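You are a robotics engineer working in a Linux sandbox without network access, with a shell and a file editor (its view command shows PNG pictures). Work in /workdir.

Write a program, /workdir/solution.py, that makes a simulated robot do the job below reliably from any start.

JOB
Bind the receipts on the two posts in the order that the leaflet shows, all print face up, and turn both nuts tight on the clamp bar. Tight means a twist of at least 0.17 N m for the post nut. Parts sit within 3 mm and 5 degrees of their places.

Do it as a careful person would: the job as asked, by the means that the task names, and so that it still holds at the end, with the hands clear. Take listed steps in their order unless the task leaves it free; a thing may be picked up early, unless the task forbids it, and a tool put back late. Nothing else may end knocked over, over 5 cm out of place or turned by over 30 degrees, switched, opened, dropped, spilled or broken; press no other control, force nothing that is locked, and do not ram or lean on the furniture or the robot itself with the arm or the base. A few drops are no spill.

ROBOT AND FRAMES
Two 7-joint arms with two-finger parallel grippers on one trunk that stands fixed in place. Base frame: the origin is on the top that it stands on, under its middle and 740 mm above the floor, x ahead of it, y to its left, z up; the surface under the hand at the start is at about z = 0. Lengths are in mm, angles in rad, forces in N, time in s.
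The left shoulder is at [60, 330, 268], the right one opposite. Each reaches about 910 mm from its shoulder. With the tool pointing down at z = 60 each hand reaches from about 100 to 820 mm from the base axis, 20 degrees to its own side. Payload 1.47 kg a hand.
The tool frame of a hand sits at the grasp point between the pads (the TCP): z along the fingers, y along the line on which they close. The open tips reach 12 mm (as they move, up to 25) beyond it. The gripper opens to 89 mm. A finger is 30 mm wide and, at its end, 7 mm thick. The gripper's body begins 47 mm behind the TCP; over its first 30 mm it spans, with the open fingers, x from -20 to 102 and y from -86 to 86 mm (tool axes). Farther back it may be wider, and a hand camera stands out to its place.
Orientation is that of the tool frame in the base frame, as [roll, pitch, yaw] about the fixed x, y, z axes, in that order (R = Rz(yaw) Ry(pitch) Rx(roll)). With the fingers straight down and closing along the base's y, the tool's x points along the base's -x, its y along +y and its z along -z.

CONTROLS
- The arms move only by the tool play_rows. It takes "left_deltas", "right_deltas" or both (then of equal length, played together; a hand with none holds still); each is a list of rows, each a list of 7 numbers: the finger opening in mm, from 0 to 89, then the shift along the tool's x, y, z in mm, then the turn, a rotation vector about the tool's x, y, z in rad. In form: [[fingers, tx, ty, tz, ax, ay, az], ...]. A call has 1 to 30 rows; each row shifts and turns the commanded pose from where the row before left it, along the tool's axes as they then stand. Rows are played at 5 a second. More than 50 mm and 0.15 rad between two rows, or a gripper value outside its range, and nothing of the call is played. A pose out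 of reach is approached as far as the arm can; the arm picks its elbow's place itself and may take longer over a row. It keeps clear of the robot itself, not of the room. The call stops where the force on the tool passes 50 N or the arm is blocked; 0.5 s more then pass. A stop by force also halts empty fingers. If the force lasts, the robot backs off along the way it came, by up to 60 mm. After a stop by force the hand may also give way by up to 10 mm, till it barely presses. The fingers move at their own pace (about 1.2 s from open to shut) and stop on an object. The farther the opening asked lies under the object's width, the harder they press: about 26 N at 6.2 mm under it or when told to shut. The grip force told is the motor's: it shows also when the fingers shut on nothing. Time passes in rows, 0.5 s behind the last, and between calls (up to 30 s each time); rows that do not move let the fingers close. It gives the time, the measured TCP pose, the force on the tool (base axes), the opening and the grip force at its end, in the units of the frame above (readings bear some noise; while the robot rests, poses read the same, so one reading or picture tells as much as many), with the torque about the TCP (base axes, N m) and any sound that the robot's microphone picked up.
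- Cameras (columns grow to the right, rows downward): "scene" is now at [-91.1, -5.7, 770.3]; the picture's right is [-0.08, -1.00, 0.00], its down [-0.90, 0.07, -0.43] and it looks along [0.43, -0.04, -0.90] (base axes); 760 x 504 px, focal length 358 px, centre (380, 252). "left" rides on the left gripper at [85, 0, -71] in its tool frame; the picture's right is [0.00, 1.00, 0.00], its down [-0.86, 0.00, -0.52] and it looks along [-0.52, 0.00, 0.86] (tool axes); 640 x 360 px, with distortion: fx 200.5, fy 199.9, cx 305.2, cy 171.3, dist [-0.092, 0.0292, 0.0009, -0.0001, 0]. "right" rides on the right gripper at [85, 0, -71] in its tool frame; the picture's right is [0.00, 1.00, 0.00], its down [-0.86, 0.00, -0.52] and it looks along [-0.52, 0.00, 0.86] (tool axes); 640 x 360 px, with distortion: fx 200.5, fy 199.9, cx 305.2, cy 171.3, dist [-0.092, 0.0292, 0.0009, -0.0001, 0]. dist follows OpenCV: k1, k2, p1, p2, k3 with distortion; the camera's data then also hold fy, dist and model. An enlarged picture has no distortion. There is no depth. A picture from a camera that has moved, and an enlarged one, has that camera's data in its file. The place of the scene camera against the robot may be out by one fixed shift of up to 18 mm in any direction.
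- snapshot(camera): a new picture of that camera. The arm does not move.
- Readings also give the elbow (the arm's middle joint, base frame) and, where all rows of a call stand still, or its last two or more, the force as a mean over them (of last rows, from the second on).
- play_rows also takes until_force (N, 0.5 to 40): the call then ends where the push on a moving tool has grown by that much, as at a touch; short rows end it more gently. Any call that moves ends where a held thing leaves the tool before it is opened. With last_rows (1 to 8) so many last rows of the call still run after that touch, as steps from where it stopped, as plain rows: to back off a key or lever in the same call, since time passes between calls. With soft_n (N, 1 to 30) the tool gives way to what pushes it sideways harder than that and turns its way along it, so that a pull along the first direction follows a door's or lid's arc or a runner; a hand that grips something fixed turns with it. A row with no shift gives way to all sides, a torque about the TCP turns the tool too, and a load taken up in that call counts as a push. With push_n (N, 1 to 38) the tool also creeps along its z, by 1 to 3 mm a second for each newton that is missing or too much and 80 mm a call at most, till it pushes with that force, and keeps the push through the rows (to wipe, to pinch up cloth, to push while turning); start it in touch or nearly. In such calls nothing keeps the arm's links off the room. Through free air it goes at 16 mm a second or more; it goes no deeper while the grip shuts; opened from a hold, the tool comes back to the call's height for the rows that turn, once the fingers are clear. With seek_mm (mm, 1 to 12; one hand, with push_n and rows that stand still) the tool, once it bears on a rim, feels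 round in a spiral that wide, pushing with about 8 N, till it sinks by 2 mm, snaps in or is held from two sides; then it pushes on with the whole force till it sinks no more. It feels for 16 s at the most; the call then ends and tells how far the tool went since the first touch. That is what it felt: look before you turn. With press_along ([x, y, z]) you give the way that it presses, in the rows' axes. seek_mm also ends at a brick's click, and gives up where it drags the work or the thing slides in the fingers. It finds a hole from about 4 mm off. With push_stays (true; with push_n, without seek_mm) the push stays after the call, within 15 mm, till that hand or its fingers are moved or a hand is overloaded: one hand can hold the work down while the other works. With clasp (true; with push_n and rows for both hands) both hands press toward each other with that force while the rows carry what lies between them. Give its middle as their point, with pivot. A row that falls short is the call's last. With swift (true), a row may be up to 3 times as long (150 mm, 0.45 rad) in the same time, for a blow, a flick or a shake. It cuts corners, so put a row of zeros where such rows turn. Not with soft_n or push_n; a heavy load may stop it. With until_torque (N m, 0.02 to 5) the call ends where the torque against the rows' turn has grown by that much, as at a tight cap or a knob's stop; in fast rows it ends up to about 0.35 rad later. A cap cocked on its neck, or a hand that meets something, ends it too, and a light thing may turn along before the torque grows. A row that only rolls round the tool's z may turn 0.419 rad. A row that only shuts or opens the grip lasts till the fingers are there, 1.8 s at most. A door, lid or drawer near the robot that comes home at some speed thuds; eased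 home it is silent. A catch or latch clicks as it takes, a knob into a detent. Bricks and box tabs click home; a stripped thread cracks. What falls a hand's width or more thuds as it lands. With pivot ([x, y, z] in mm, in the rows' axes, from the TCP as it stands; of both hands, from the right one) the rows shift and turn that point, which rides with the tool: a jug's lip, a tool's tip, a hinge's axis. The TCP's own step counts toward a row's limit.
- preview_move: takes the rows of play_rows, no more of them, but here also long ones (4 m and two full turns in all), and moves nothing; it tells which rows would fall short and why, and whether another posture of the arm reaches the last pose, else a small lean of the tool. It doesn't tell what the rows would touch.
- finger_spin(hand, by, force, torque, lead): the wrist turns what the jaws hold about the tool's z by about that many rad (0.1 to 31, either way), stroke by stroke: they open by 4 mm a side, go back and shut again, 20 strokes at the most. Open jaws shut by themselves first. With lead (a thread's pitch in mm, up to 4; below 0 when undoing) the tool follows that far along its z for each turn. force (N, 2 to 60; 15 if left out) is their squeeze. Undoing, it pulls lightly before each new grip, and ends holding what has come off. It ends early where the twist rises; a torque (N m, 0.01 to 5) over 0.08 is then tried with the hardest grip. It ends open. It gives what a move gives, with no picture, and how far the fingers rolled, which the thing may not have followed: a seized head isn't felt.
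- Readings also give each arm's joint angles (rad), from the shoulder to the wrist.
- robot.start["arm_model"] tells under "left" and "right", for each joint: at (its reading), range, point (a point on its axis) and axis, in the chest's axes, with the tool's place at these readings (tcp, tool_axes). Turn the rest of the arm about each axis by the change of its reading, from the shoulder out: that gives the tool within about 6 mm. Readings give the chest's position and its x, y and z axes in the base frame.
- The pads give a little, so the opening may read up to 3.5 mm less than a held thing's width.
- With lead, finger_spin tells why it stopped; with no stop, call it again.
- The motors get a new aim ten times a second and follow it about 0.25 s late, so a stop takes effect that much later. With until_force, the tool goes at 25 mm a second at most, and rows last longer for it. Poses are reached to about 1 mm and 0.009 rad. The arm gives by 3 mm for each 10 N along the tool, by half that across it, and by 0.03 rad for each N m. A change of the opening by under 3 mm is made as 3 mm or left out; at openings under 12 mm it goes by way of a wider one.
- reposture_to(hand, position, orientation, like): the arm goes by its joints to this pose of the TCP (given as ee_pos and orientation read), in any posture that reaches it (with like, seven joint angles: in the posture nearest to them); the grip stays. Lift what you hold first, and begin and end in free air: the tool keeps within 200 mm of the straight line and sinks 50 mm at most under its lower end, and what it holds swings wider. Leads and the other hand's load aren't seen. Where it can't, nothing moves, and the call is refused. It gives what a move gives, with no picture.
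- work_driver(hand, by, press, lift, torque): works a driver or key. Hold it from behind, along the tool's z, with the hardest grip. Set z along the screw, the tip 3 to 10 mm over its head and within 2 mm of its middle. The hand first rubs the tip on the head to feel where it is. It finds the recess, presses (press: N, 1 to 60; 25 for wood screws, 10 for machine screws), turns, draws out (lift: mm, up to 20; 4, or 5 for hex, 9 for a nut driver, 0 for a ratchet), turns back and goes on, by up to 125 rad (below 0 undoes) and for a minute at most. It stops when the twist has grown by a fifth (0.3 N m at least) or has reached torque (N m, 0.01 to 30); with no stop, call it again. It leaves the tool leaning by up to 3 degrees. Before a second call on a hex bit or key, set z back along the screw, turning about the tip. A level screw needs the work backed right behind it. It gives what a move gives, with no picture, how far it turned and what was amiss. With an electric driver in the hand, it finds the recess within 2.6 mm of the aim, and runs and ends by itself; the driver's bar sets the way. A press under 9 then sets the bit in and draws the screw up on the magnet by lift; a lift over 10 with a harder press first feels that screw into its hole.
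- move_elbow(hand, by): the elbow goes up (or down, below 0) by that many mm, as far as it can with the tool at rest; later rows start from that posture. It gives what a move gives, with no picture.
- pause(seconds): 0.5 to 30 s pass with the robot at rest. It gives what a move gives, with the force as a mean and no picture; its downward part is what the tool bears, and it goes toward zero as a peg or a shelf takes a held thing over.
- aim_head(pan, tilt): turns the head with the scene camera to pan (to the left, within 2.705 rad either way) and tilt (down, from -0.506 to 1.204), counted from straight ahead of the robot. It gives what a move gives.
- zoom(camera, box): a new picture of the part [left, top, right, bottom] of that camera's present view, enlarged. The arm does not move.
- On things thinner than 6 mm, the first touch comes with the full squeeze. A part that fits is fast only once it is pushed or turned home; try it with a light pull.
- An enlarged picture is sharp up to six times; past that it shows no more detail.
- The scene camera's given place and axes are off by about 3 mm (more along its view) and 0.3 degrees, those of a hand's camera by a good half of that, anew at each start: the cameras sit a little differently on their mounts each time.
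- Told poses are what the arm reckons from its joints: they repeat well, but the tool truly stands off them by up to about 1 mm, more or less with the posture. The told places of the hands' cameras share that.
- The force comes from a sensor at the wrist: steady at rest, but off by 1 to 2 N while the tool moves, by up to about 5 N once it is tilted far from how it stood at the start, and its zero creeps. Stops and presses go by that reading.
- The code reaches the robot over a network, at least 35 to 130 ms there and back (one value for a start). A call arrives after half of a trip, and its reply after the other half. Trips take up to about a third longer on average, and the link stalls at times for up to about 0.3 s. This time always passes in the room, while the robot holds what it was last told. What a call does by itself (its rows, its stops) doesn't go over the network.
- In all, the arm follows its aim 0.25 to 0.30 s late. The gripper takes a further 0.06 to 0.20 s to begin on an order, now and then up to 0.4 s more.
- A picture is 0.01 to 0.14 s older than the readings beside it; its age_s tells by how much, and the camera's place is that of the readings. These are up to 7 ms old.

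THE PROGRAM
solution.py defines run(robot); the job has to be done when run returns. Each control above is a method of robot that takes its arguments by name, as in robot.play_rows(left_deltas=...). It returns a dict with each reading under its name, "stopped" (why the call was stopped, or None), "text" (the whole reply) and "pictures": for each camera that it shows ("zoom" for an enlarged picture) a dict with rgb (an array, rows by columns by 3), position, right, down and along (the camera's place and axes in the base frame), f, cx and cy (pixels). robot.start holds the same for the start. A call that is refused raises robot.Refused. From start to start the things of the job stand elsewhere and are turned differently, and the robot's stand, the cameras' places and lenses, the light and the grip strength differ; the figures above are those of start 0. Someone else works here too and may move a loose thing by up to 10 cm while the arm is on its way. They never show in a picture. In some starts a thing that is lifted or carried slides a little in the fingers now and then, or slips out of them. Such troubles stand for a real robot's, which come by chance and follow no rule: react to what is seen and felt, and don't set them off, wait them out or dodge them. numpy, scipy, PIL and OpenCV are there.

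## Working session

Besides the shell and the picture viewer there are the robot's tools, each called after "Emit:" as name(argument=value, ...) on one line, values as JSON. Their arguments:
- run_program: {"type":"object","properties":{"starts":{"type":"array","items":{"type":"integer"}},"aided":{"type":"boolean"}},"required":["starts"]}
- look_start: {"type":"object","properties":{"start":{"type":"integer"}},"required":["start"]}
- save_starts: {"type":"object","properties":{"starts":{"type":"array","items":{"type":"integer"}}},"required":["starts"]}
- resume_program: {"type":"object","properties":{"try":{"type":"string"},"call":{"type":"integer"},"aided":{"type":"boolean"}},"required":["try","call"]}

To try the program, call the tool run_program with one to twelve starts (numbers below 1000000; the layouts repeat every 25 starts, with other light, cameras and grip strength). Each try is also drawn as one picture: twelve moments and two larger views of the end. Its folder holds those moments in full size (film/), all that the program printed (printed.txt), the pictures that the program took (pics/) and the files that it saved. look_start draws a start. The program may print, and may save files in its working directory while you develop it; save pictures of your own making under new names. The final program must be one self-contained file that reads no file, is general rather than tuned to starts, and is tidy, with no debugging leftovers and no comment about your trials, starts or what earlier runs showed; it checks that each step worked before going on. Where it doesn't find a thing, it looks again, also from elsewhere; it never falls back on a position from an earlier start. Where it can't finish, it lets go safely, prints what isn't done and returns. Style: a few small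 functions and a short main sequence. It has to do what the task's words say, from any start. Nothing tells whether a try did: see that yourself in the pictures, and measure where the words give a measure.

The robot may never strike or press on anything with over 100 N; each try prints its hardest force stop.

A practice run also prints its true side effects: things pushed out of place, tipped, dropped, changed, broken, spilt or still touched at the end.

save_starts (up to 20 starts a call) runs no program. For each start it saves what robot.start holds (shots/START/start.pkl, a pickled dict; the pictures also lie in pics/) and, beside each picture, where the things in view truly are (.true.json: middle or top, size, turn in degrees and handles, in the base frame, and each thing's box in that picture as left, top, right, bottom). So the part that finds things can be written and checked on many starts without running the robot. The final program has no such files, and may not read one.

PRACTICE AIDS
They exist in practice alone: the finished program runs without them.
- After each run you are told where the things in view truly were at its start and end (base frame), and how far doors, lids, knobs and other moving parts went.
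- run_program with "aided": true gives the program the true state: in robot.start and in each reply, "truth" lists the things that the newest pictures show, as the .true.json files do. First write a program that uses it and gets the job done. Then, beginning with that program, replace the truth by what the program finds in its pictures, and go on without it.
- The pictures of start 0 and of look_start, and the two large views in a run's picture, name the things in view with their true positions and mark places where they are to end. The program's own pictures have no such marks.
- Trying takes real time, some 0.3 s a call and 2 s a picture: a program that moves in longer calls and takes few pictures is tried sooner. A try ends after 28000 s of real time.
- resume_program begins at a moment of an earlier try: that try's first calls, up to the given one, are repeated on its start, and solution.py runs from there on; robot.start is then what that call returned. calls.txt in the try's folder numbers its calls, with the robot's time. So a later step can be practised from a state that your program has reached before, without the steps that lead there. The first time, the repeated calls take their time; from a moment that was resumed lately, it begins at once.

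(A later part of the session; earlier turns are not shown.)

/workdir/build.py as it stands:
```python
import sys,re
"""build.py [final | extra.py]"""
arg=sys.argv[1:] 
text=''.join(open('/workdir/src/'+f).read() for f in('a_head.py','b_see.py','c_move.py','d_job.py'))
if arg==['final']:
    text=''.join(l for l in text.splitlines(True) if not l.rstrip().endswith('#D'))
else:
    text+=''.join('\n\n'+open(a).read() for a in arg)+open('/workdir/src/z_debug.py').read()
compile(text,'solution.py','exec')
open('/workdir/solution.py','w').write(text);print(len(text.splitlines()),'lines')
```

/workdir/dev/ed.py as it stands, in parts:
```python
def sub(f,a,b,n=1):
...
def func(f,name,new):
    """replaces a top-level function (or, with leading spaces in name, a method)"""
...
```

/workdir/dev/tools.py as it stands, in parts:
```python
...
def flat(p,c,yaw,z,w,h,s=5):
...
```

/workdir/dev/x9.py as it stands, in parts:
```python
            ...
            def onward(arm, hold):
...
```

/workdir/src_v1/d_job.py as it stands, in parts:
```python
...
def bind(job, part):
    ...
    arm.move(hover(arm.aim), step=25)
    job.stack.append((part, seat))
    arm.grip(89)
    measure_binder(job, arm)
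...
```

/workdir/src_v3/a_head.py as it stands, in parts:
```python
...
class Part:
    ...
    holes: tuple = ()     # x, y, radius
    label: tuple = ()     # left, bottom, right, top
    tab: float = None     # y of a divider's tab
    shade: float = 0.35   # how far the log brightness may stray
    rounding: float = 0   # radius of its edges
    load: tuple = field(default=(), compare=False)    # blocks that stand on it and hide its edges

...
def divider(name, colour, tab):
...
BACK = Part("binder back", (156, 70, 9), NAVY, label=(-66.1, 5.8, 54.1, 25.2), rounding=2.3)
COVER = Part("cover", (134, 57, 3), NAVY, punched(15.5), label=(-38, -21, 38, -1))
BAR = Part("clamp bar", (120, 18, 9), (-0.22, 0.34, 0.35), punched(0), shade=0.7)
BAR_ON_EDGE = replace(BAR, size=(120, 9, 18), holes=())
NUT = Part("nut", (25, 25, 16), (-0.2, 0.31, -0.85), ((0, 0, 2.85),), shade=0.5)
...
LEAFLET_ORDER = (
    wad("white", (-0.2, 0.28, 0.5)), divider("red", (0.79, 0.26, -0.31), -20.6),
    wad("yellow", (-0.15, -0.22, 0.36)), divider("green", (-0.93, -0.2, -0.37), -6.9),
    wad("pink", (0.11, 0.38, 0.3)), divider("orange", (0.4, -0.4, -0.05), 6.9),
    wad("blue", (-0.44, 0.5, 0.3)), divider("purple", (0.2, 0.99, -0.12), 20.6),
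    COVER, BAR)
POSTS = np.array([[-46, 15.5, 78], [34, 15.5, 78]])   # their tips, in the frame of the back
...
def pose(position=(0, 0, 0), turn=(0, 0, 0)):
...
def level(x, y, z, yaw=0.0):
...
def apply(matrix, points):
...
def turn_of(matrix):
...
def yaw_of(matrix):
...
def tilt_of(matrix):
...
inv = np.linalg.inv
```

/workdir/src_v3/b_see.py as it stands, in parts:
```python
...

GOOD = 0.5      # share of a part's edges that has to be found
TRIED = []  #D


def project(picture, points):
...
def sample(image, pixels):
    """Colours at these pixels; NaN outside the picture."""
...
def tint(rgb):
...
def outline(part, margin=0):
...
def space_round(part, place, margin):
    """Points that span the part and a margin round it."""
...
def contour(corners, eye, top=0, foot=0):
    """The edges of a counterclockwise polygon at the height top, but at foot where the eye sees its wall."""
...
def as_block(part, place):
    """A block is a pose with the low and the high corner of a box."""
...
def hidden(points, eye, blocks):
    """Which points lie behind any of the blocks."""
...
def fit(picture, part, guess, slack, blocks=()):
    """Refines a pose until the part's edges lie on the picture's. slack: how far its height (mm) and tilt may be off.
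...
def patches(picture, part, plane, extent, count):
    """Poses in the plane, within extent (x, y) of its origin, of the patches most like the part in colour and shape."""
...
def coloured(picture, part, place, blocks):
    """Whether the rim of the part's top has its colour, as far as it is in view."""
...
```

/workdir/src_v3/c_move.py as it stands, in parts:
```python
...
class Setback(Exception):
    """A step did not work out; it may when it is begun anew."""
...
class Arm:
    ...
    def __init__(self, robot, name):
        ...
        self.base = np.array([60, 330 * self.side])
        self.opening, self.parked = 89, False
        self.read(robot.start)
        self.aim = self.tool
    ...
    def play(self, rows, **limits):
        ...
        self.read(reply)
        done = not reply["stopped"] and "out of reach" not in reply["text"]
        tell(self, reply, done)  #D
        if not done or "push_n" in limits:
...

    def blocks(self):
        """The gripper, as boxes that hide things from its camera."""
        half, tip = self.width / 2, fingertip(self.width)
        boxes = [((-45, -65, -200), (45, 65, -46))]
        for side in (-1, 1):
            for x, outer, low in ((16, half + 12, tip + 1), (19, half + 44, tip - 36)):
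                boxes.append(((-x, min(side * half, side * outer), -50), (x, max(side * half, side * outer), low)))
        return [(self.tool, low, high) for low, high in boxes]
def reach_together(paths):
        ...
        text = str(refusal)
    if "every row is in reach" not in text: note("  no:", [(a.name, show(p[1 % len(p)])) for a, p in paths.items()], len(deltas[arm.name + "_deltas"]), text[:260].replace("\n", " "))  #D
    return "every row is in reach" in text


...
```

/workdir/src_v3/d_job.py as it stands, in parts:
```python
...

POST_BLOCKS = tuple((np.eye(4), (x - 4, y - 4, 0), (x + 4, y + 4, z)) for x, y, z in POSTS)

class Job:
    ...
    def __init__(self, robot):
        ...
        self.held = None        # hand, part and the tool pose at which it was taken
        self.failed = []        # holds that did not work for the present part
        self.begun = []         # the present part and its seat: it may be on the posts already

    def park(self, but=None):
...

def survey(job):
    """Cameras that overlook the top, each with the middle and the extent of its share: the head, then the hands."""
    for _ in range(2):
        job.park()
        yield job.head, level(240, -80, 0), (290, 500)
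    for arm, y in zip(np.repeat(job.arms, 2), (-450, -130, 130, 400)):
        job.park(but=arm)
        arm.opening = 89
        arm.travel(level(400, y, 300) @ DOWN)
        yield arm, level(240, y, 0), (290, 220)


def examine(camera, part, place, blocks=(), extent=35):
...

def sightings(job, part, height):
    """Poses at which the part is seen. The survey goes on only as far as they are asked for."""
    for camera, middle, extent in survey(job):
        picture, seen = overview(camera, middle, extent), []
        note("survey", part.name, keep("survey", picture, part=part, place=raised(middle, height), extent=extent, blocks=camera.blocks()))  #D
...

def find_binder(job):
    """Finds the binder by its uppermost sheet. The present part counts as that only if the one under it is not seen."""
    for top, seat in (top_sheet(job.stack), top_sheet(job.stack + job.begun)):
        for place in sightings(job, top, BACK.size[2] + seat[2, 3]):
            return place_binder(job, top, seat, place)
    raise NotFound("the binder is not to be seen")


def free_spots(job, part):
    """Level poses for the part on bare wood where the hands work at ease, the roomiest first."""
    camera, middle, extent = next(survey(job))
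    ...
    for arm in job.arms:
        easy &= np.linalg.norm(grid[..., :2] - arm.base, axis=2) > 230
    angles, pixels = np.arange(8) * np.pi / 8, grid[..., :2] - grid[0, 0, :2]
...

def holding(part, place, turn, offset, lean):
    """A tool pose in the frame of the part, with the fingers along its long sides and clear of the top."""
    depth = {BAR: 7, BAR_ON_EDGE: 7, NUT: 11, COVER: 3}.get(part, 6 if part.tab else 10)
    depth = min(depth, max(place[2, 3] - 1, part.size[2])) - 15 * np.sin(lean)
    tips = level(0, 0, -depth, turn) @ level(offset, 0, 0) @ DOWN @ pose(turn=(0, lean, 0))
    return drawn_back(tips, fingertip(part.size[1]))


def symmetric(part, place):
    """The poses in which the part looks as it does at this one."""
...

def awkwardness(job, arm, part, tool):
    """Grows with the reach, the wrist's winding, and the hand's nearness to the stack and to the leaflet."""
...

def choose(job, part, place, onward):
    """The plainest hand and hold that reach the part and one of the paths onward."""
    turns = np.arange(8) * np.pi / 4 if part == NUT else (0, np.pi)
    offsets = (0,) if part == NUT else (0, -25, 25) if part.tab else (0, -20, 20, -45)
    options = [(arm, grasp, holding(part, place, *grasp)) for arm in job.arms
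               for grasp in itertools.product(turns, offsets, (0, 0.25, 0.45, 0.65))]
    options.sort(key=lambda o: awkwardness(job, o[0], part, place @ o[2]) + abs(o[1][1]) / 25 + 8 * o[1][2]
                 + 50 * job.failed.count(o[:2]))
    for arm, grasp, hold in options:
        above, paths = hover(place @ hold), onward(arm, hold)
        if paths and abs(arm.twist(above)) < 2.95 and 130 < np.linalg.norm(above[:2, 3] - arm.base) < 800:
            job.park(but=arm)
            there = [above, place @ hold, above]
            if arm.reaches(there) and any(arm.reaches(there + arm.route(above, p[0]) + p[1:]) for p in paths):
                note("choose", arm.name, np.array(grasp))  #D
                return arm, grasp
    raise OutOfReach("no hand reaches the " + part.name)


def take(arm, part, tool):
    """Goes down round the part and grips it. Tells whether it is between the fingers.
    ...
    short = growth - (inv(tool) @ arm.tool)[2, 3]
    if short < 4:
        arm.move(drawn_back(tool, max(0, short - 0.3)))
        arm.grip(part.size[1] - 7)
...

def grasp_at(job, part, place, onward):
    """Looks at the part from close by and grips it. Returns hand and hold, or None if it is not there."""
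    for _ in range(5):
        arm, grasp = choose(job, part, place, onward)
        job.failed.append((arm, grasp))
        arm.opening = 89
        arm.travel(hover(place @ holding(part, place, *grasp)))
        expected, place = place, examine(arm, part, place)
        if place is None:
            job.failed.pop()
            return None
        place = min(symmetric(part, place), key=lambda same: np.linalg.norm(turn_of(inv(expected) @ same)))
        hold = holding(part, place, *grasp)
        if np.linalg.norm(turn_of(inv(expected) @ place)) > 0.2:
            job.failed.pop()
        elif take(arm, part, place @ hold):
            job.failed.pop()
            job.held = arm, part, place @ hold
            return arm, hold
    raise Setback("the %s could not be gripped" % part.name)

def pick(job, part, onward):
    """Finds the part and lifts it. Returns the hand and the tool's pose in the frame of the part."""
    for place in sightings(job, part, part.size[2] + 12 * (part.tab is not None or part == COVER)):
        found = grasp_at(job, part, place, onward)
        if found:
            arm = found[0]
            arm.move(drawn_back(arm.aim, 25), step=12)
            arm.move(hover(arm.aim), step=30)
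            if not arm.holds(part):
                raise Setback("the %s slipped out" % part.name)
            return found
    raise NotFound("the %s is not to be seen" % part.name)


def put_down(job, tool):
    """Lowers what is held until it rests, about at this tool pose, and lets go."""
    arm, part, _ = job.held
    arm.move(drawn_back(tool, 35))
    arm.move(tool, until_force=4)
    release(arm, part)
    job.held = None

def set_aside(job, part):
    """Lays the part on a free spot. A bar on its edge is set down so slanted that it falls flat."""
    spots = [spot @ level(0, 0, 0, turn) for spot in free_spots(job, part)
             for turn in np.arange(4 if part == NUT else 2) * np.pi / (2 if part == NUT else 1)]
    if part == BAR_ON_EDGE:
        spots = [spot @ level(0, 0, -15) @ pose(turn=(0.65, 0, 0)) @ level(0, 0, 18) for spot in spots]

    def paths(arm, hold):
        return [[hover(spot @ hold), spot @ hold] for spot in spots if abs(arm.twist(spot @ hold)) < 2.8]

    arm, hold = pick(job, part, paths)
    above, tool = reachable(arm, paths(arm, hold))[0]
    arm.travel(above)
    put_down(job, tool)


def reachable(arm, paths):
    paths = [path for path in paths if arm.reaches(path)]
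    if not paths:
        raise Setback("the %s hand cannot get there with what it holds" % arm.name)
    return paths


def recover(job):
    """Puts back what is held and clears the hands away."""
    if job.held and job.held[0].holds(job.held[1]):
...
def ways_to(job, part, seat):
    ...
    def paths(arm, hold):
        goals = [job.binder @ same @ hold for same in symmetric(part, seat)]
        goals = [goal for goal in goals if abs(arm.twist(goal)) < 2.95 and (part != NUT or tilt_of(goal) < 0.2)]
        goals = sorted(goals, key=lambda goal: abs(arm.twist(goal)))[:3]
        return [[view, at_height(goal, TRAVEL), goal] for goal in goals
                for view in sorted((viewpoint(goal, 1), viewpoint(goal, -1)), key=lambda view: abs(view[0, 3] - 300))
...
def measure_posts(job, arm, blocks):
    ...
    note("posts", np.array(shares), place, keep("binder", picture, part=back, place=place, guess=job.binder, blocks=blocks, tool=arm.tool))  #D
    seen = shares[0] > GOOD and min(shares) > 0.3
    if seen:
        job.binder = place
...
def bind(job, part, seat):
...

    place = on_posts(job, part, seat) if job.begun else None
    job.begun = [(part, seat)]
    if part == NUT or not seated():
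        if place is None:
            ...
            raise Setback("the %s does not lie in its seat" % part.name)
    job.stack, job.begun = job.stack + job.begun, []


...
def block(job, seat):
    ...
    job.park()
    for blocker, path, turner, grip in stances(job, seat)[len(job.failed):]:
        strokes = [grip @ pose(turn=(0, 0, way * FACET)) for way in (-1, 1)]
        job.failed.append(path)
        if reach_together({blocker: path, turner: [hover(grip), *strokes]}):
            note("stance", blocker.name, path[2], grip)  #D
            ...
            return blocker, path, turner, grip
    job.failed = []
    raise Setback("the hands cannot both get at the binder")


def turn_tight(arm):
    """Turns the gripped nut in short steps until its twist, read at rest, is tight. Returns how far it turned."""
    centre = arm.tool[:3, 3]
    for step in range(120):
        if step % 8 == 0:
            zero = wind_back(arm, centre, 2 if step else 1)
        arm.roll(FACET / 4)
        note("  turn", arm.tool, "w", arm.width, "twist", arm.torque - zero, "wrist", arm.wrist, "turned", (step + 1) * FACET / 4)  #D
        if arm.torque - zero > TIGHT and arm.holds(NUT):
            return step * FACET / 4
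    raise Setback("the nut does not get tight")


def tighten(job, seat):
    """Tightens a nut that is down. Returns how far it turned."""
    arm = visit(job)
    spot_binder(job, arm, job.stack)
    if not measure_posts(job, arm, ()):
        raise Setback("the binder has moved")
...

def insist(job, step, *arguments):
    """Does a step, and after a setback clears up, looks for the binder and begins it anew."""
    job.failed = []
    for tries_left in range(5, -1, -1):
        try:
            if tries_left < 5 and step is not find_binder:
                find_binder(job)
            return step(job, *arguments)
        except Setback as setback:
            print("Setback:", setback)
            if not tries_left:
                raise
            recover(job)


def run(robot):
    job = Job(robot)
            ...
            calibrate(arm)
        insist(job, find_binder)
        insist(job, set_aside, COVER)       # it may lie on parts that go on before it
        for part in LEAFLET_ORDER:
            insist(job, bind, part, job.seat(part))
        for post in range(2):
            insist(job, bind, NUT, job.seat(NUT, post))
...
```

View /workdir/view/a.png

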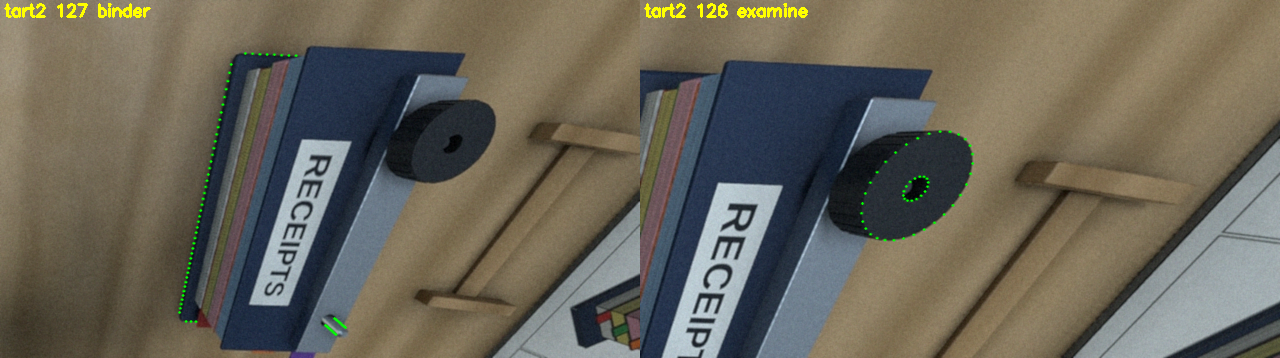

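```bash
cd /workdir/dev && cat > e1.py <<'E'
from ed import *
sub('a','divider("orange", (0.4, -0.4, -0.05), 6.9)','divider("orange", (0.37, -0.3, 0), 6.9)')
sub('a',"    label: tuple = ()     # left, bottom, right, top\n","")
sub('a',"    load: tuple = field(","    label: tuple = field(default=(), compare=False)   # left, bottom, right, top\n    load: tuple = field(")

sub('b','''GOOD = 0.5      # share of a part's edges that has to be found
''','''GOOD = 0.5      # share of a part's edges that has to be found
FALLEN = [*itertools.product((5, 20, 40, 60, 80), [(0, 0, 0)]),     # heights and tilts at which a part may land
          *itertools.product((18, 35, 60), [(0.5, 0, 0), (-0.5, 0, 0), (1.1, 0, 0), (-1.1, 0, 0), (0, 0.4, 0), (0, -0.4, 0)])]
''')
func('b','detect','''
def along_ray(picture, place, z):
    """The pose at this height that lies behind the same pixel."""
    ray = picture["position"] - place[:3, 3]
    return pose(ray * (z - place[2, 3]) / ray[2]) @ place


def detect(picture, part, plane, extent, blocks, fallen=False):
    """The part's pose at or near the plane's origin, or None. A freer fit has to be clearly better to be believed."""
    slacks = ((0.3, 0.003), (10, 0.003)) if part == NUT else ((10, 0.003), (10, 0.15))
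    turns = (0,) if part in (NUT, BAR, BAR_ON_EDGE) else (0, np.pi)
    guesses = [patch @ level(0, 0, 0, turn) for patch in patches(picture, part, plane, extent, 2) for turn in turns]
    guesses.append(plane)
    if fallen:
        part, slacks = replace(part, label=()), slacks[1:]
        guesses = [along_ray(picture, guess, z) @ pose(turn=tilt) for guess in guesses for z, tilt in FALLEN
                   if part != NUT or not any(tilt)]
    best, least = None, GOOD + 0.1 * fallen
    for guess, (rank, slack) in itertools.product(guesses, enumerate(slacks)):
        place, shares = fit(picture, part, guess, slack, blocks)
        TRIED.append((min(shares), place))  #D
        another = part == NUT and abs(place[2, 3] - guess[2, 3]) > 30
        if min(shares) - 0.08 * rank > least and not another and coloured(picture, part, place, blocks):
            best, least = place, min(shares) - 0.08 * rank
    return best


def print_share(picture, part, place, blocks):
    """How much of the part's top, away from its edges and holes, is darker or lighter than the rest."""
    grid = np.stack(np.meshgrid(np.arange(-55, 55, 0.5), np.arange(-23, 9, 0.5), 0), -1)[:, :, 0]
    points = apply(place, grid)
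    light = np.nan_to_num(tint(sample(picture["smooth"], project(picture, points)))[..., 2]).astype(np.float32)
    seen = (light > 0) & ~hidden(points.reshape(-1, 3), picture["position"], blocks).reshape(light.shape)
    marks = np.maximum(*(cv2.morphologyEx(light, kind, np.ones((9, 9))) for kind in (cv2.MORPH_TOPHAT, cv2.MORPH_BLACKHAT)))
    return (seen & (marks > 0.25)).sum() / (seen.sum() + 1)
''')

sub('c',"        self.opening, self.parked = 89, False\n","        self.opening, self.parked, self.stretched = 89, False, False\n")
sub('c','''        done = not reply["stopped"] and "out of reach" not in reply["text"]
''','''        self.stretched = "out of reach" in reply["text"]
        done = not reply["stopped"] and not self.stretched
''')
sub('c','''    if "every row is in reach" not in text: note("  no:", [(a.name, show(p[1 % len(p)])) for a, p in paths.items()], len(deltas[arm.name + "_deltas"]), text[:260].replace("\\n", " "))  #D
''','')

sub('d','''        self.failed = []        # holds that did not work for the present part
        self.begun = []         # the present part and its seat: it may be on the posts already
''','''        self.tried = []         # holds or stances that were tried in the present step
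        self.again = False      # whether that step has had a setback
        self.chance = np.random.default_rng(0)
''')
sub('d','''    def blocks(self):
        """The stack, in the frame of the back."""
        return tuple(as_block(part, seat) for part, seat in self.stack)
''','''    def blocks(self):
        """The stack, in the frame of the back."""
        return tuple(as_block(part, seat) for part, seat in self.stack)

    def at_binder(self, place):
        return (np.abs(apply(inv(self.binder), place[:3, 3])[:2]) < (100, 65)).all()
''')
func('d','survey','''
def survey(job):
    """Cameras that overlook the top, each with the middle and the extent of its share: the head, then the hands."""
    for _ in range(2):
        job.park()
        yield job.head, level(240, -80, 0), (290, 560)
    for arm, y in zip(np.repeat(job.arms, 2), (-450, -130, 130, 400)):
        job.park(but=arm)
        arm.opening = 89
        arm.travel(level(job.chance.uniform(340, 400), y + job.chance.uniform(-40, 40), 300) @ DOWN)
        yield arm, level(240, y, 0), (290, 340)
''')
func('d','examine','''
def examine(camera, part, place, blocks=(), extent=35, fallen=False):
    """The part's pose from an enlarged picture, or None if it is not near this place."""
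    picture, blocks = camera.look(space_round(part, place, extent - 5)), [*blocks, *camera.blocks()]
    found = detect(picture, part, place, (extent, extent), blocks)
    if found is None and fallen:
        found = detect(picture, part, place, (extent, extent), blocks, fallen)
    note("examine", part.name, tried(), found is not None and "print %.3f" % print_share(picture, part, found, blocks), keep("examine", picture, part=part, place=place, blocks=blocks, extent=extent, fallen=fallen, found=found))  #D
    return found
''')
func('d','sightings','''
def sightings(job, part, height, fallen=False):
    """Level poses at which the part is seen. The survey goes on only as far as they are asked for."""
    for camera, middle, extent in survey(job):
        picture, seen = overview(camera, middle, extent), []
        note("survey", part.name, keep("survey", picture, part=part, place=raised(middle, height), extent=extent, blocks=camera.blocks()))  #D
        for patch in patches(picture, part, raised(middle, height), extent, 4):
            seen += [place for place in [examine(camera, part, patch, fallen=fallen)] if place is not None]
            if seen and part != NUT:
                break
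        for place in sorted(seen, key=lambda at: at[1, 3]):
            yield level(*place[:2, 3], place[2, 3] if place[2, 3] > height + 20 else height, yaw_of(place))
''')
func('d','find_binder','''
def find_binder(job):
    """Finds the binder by its uppermost sheet. If that is covered, the last pose seen stands."""
    top, seat = top_sheet(job.stack)
    places = sightings(job, top, BACK.size[2] + seat[2, 3], looks=6 if job.binder is None else 1)
    for place in places:
        return place_binder(job, top, seat, place)
    if job.binder is None:
        raise NotFound("the binder is not to be seen")
''')
sub('d','def sightings(job, part, height, fallen=False):','def sightings(job, part, height, fallen=False, looks=6):')
sub('d','    for camera, middle, extent in survey(job):\n        picture, seen','    for camera, middle, extent in itertools.islice(survey(job), looks):\n        picture, seen')
sub('d','''    places = sightings(job, top, BACK.size[2] + seat[2, 3], looks=6 if job.binder is None else 1)
    for place in places:
''','''    for place in sightings(job, top, BACK.size[2] + seat[2, 3], looks=6 if job.binder is None else 1):
''')
sub('d',"easy &= np.linalg.norm(grid[..., :2] - arm.base, axis=2) > 230","easy &= np.linalg.norm(grid[..., :2] - arm.base, axis=2) > (ELBOW_ROOM + 20 if part == BACK else 230)")
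sub('d','''POST_BLOCKS = tuple(''','''ELBOW_ROOM = 270    # nearer than this to an arm's base, the binder is hard to work at
POST_BLOCKS = tuple(''')

func('d','holding','''
def holding(part, place, turn, offset, lean):
    """A tool pose in the frame of the part, with the fingers along its long sides and clear of what lies under it."""
    depth = {BACK: 7, BAR: 7, BAR_ON_EDGE: 7, NUT: 11, COVER: 3}.get(part, 6 if part.tab else 10)
    if place[2, 3] < 8 or place[2, 3] > 19:
        depth = min(depth, part.size[2])
    tips = level(0, 0, 15 * np.sin(lean) - depth, turn) @ level(offset, 0, 0) @ DOWN @ pose(turn=(0, lean, 0))
    return drawn_back(tips, fingertip(part.size[1]))
''')
func('d','awkwardness','''
def bumps(job, part, tool):
    """Whether the gripper, open round this part, would touch the posts or the stack."""
    top = job.seat(COVER)[2, 3] - COVER.size[2]
    points = [contour(outline(BACK), np.zeros(3))[:, :3], contour(outline(COVER, -2), np.zeros(3), top, top)[:, :3] - (6, 0, 0),
              *(POSTS - (0, 0, below) for below in range(0, 70, 10))]
    x, y, z = apply(inv(tool) @ job.binder, np.vstack(points)).T
    aside = abs(y) - part.size[1] / 2
    fingers = (abs(x) < 20) & (aside > 4) & (aside < np.where(z < -8, 48, 18)) & (z < 15)
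    body = (abs(x) < 15 - z / 5) & (abs(y) < 65) & (z < -44)
    camera = (x > 55) & (x < 107) & (abs(y) < 22) & (z < -44)
    return (fingers | body | camera).any()


def wrist_reach(arm, tool):
    return np.linalg.norm(drawn_back(tool, 270)[:2, 3] - arm.base)


def awkwardness(job, arm, part, tool):
    """Grows with the reach, the wrist's winding, and the hand's nearness to its base, the binder and the leaflet."""
    wide = part.size[1] / 2 + 47
    foremost = apply(tool, [(0, wide, -12), (0, -wide, -12), (102, 0, -50), (-40, 0, -150)])[:, 0].max()
    return (np.linalg.norm(tool[:2, 3] - arm.base) / 400 + abs(arm.twist(tool)) / 8 + max(0, foremost - 490) / 30
            + max(0, 215 - wrist_reach(arm, tool)) / 8 + 20 * bumps(job, part, tool))


def grasps(part):
    """Turn, offset along the part and lean of the holds to choose from."""
    if part == NUT:
        return itertools.product(np.arange(24) * np.pi / 12, [0], (0, 0.25, 0.5, 0.7, 0.85))
    offsets = (-6, 6) if part == BACK else (0, -25, 25) if part.tab else (0, -20, 20, -45)
    return itertools.product((0, np.pi), offsets, (0, 0.25, 0.45, 0.65))
''')
func('d','choose','''
def choose(job, part, place, onward):
    """The plainest hand and hold that reach the part and one of the paths onward."""
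    def cost(option):
        arm, (_, offset, lean), hold = option
        flush = part.tab and not 8 < place[2, 3] < 19      # only a fingertip's corner gets at such a thin edge
        worn = sum(1.5 * (option[:2] == earlier) + 0.7 * (lean == earlier[1][2]) for earlier in job.tried)
        return awkwardness(job, arm, part, place @ hold) + abs(offset) / 25 + 8 * abs(lean - 0.25 * bool(flush)) + worn

    options = [(arm, grasp, holding(part, place, *grasp)) for arm in job.arms for grasp in grasps(part)]
    for arm, grasp, hold in sorted(options, key=cost):
        above, paths = hover(place @ hold), onward(arm, hold)
        if paths and abs(arm.twist(above)) < 3.05 and 185 < wrist_reach(arm, above) < 760:
            job.park(but=arm)
            there = [above, place @ hold, above]
            if arm.reaches(there) and any(arm.reaches(there + arm.route(above, p[0]) + p[1:]) for p in paths):
                note("choose", arm.name, np.array(grasp), cost((arm, grasp, hold)))  #D
                return arm, grasp
    raise OutOfReach("no hand reaches the " + part.name)
''')
func('d','grasp_at','''
def grasp_at(job, part, place, onward):
    """Looks at the part from close by and grips it. Returns hand and hold, or None if it is not there."""
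    for _ in range(5):
        arm, grasp = choose(job, part, place, onward)
        arm.opening = 89
        arm.travel(hover(place @ holding(part, place, *grasp)))
        expected, place = place, examine(arm, part, place, fallen=job.again)
        if place is None:
            return None
        place = min(symmetric(part, place), key=lambda same: np.linalg.norm(turn_of(inv(expected) @ same)))
        if np.linalg.norm(turn_of(inv(expected) @ place)) < 0.2:
            job.tried.append((arm, grasp))
            hold = holding(part, place, *grasp)
            if take(arm, part, place @ hold):
                job.held = arm, part, place @ hold
                return arm, hold
    raise Setback("the %s could not be gripped" % part.name)
''')
func('d','pick','''
def pick(job, part, onward):
    """Finds the part and lifts it. Returns the hand and the tool's pose in the frame of the part."""
    for place in sightings(job, part, part.size[2] + 12 * (part.tab is not None or part == COVER), job.again):
        if part == NUT and any(np.linalg.norm((job.binder @ seat - place)[:2, 3]) < 30 and place[2, 3] > 60
                               for bound, seat in job.stack if bound == NUT):
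            continue
        found = grasp_at(job, part, place, onward)
        if found:
            arm = found[0]
            if job.at_binder(place):    # it may have a post through it
                arm.move(at_height(arm.aim, TRAVEL), step=8, until_force=10)
            else:
                arm.move(drawn_back(arm.aim, 25), step=12)
            arm.move(hover(arm.aim), step=30)
            if not arm.holds(part):
                raise Setback("the %s slipped out" % part.name)
            return found
    raise NotFound("the %s is not to be seen" % part.name)
''')
func('d','set_aside','''
def set_aside(job, part):
    """Lays the part on a free spot and returns that. A bar on its edge is set down so slanted that it falls flat."""
    count = 8 if part == NUT else 2
    spots = [spot @ level(0, 0, 0, 2 * np.pi * i / count) for spot in free_spots(job, part) for i in range(count)]
    if part == BAR_ON_EDGE:
        spots = [spot @ level(0, 0, -15) @ pose(turn=(0.65, 0, 0)) @ level(0, 0, 18) for spot in spots]

    def paths(arm, hold):
        tools = [spot @ hold for spot in spots]
        return [[hover(tool), tool] for tool in tools if abs(arm.twist(tool)) < 2.8 and 215 < wrist_reach(arm, tool) < 700
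                and awkwardness(job, arm, part, tool) < 3][:6]

    arm, hold = pick(job, part, paths)
    above, tool = reachable(arm, paths(arm, hold))[0]
    arm.travel(above)
    put_down(job, tool)
    return tool @ inv(hold)


def make_room(job):
    """Moves the empty binder to where both hands get at it."""
    if min(np.linalg.norm(job.binder[:2, 3] - arm.base) for arm in job.arms) < ELBOW_ROOM:
        job.binder = set_aside(job, BACK)
''')
sub('d','''        goals = [goal for goal in goals if abs(arm.twist(goal)) < 2.95 and (part != NUT or tilt_of(goal) < 0.2)]
''','''        goals = [goal for goal in goals if abs(arm.twist(goal)) < 2.95 and (part != NUT or tilt_of(goal) < 0.2)
                 and wrist_reach(arm, goal) > 200 and not bumps(job, part, goal)]
''')
sub('d',"    seen = shares[0] > GOOD and min(shares) > 0.3\n","    seen = min(shares[0], np.mean(shares)) > GOOD\n")
sub('d','''    for _ in range(2):
        if caught():
            arm.move(at_height''','''    for _ in range(0 if arm.stretched else 2):
        if caught():
            arm.move(at_height''')
sub('d','''    place = on_posts(job, part, seat) if job.begun else None
    job.begun = [(part, seat)]
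''','''    place = on_posts(job, part, seat) if job.again else None
''')
sub('d',"    job.stack, job.begun = job.stack + job.begun, []\n","    job.stack.append((part, seat))\n")
sub('d','''stances(job, seat)[len(job.failed):]:''','''stances(job, seat)[len(job.tried):]:''')
sub('d',"        job.failed.append(path)\n","        job.tried.append(path)\n")
sub('d','''    job.failed = []
    raise Setback("the hands''','''    job.tried = []
    raise Setback("the hands''')
func('d','turn_tight','''
def turn_tight(arm):
    """Turns the gripped nut in short steps until its twist, read at rest, has twice been tight.

    Returns how far it turned before the first of these readings.
    """
    centre, tight = arm.tool[:3, 3], []
    for step in range(120):
        if step % 8 == 0:
            zero = wind_back(arm, centre, 2 if step else 1)
        arm.roll(FACET / 4)
        note("  turn", arm.tool, "w", arm.width, "twist", arm.torque - zero, "wrist", arm.wrist, "turned", (step + 1) * FACET / 4)  #D
        if arm.torque - zero > TIGHT and arm.holds(NUT):
            tight.append(step * FACET / 4)
        if len(tight) == 2:
            return tight[0]
    raise Setback("the nut does not get tight")
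''')
func('d','insist','''
def insist(job, step, *arguments):
    """Does a step, and after a setback clears up, looks for the binder and begins it anew."""
    job.tried = []
    for attempt in range(6):
        job.again = attempt > 0
        try:
            if job.again and step is not find_binder:
                find_binder(job)
            return step(job, *arguments)
        except Setback as setback:
            print("Setback:", setback)
            trouble = setback
            recover(job)
    raise trouble
''')
sub('d',"        insist(job, find_binder)\n","        insist(job, find_binder)\n        insist(job, make_room)\n")
E
python e1.py && cd .. && python build.py && grep -n "failed\|begun" src/*.py
```

```text
1282 lines
src/c_move.py:12:    """A step did not work out; it may when it is begun anew."""
```

```bash
cd /workdir/dev && cat > e2.py <<'E'
from ed import *
sub('d','''        if part == NUT and any(np.linalg.norm((job.binder @ seat - place)[:2, 3]) < 30 and place[2, 3] > 60
                               for bound, seat in job.stack if bound == NUT):
            continue
''','')
sub('d','''    def at_binder(self, place):''','''    def is_bound(self, part, place):
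        return any(part == bound and np.linalg.norm((self.binder @ seat - place)[:3, 3]) < 15 for bound, seat in self.stack)

    def at_binder(self, place):''')
sub('d','''        if place is None:
            return None
        place = min(symmetric(part, place), key=lambda same: np.linalg.norm(turn_of(inv(expected) @ same)))
        if np.linalg.norm(turn_of(inv(expected) @ place)) < 0.2:
            job.tried.append((arm, grasp))
            hold = holding(part, place, *grasp)
            if take(arm, part, place @ hold):
                job.held = arm, part, place @ hold
                return arm, hold
''','''        if place is None or job.is_bound(part, place):
            return None
        place = min(symmetric(part, place), key=lambda same: np.linalg.norm(turn_of(inv(expected) @ same)))
        if np.linalg.norm(turn_of(inv(expected) @ place)) < 0.2 and abs(place[2, 3] - expected[2, 3]) < 15:
            job.tried.append((arm, grasp))
            if take(arm, part, place @ holding(part, place, *grasp)):
                job.held = arm, part, arm.aim
                return arm, inv(place) @ arm.aim
''')
sub('d',"    if short < 4:\n","    if short < 7:\n")
sub('d',"place[2, 3] if place[2, 3] > height + 20 else height","place[2, 3] if fallen and place[2, 3] > height + 25 else height")
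E
python e2.py && cd .. && cat > dev/x10.py <<'E'
def run(robot):
    job = Job(robot)
    for arm in job.arms:
        calibrate(arm)
    insist(job, find_binder)
    note("binder", job.binder)
    insist(job, make_room)
    note("binder", job.binder)
    for part in LEAFLET_ORDER:
        job.stack.append((part, job.seat(part)))
    for post in range(2):
        seat = job.seat(NUT, post)
        job.tried = []
        try:
            arm, hold = pick(job, NUT, ways_to(job, NUT, seat))
        except OutOfReach as e:
            print(e)
            set_aside(job, NUT)
            arm, hold = pick(job, NUT, ways_to(job, NUT, seat))
        view, _, goal = reachable(arm, ways_to(job, NUT, seat)(arm, hold))[0]
        arm.travel(view)
        note("at view", arm.name, view)
        if post == 0:
            arm.move(at_height(goal, TRAVEL))
            arm.travel(level(330, 380 * arm.side, 150, 0) @ DOWN if arm.side > 0 else level(330, 330, 150) @ DOWN if False else arm.aim)
        break
    recover(job)
E
python - <<'E'
s=open('/workdir/dev/x10.py').read()
a=s.index('    for post in range(2):');b=s.index('    recover(job)')
s=s[:a]+'''    seat = job.seat(NUT, 0)
    places = [p for p in itertools.islice(sightings(job, NUT, 16, looks=1), 2)]
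    note("nuts", *places)
    if len(places) < 2:
        places = [p for p in sightings(job, NUT, 16, looks=4)]
        note("nuts", *places)
    worst = min(places, key=lambda p: min(np.linalg.norm(p[:2, 3] - a.base) for a in job.arms) - 200 * (p[0, 3] < 50))
    globals()["sightings"] = (lambda plain: lambda *a, **k: itertools.chain([ONE.pop()] if ONE else [], plain(*a, **k)))(sightings)
    ONE = [worst]
    try:
        arm, hold = pick(job, NUT, ways_to(job, NUT, seat))
    except OutOfReach as e:
        print(e)
        ONE.append(worst)
        ONE.append(set_aside(job, NUT))
        arm, hold = pick(job, NUT, ways_to(job, NUT, seat))
    view, _, goal = reachable(arm, ways_to(job, NUT, seat)(arm, hold))[0]
    arm.travel(view)
    note("at view", arm.name, view)
'''+s[b:]
open('/workdir/dev/x10.py','w').write(s)
E
python build.py dev/x10.py
```

```text
1313 lines
```

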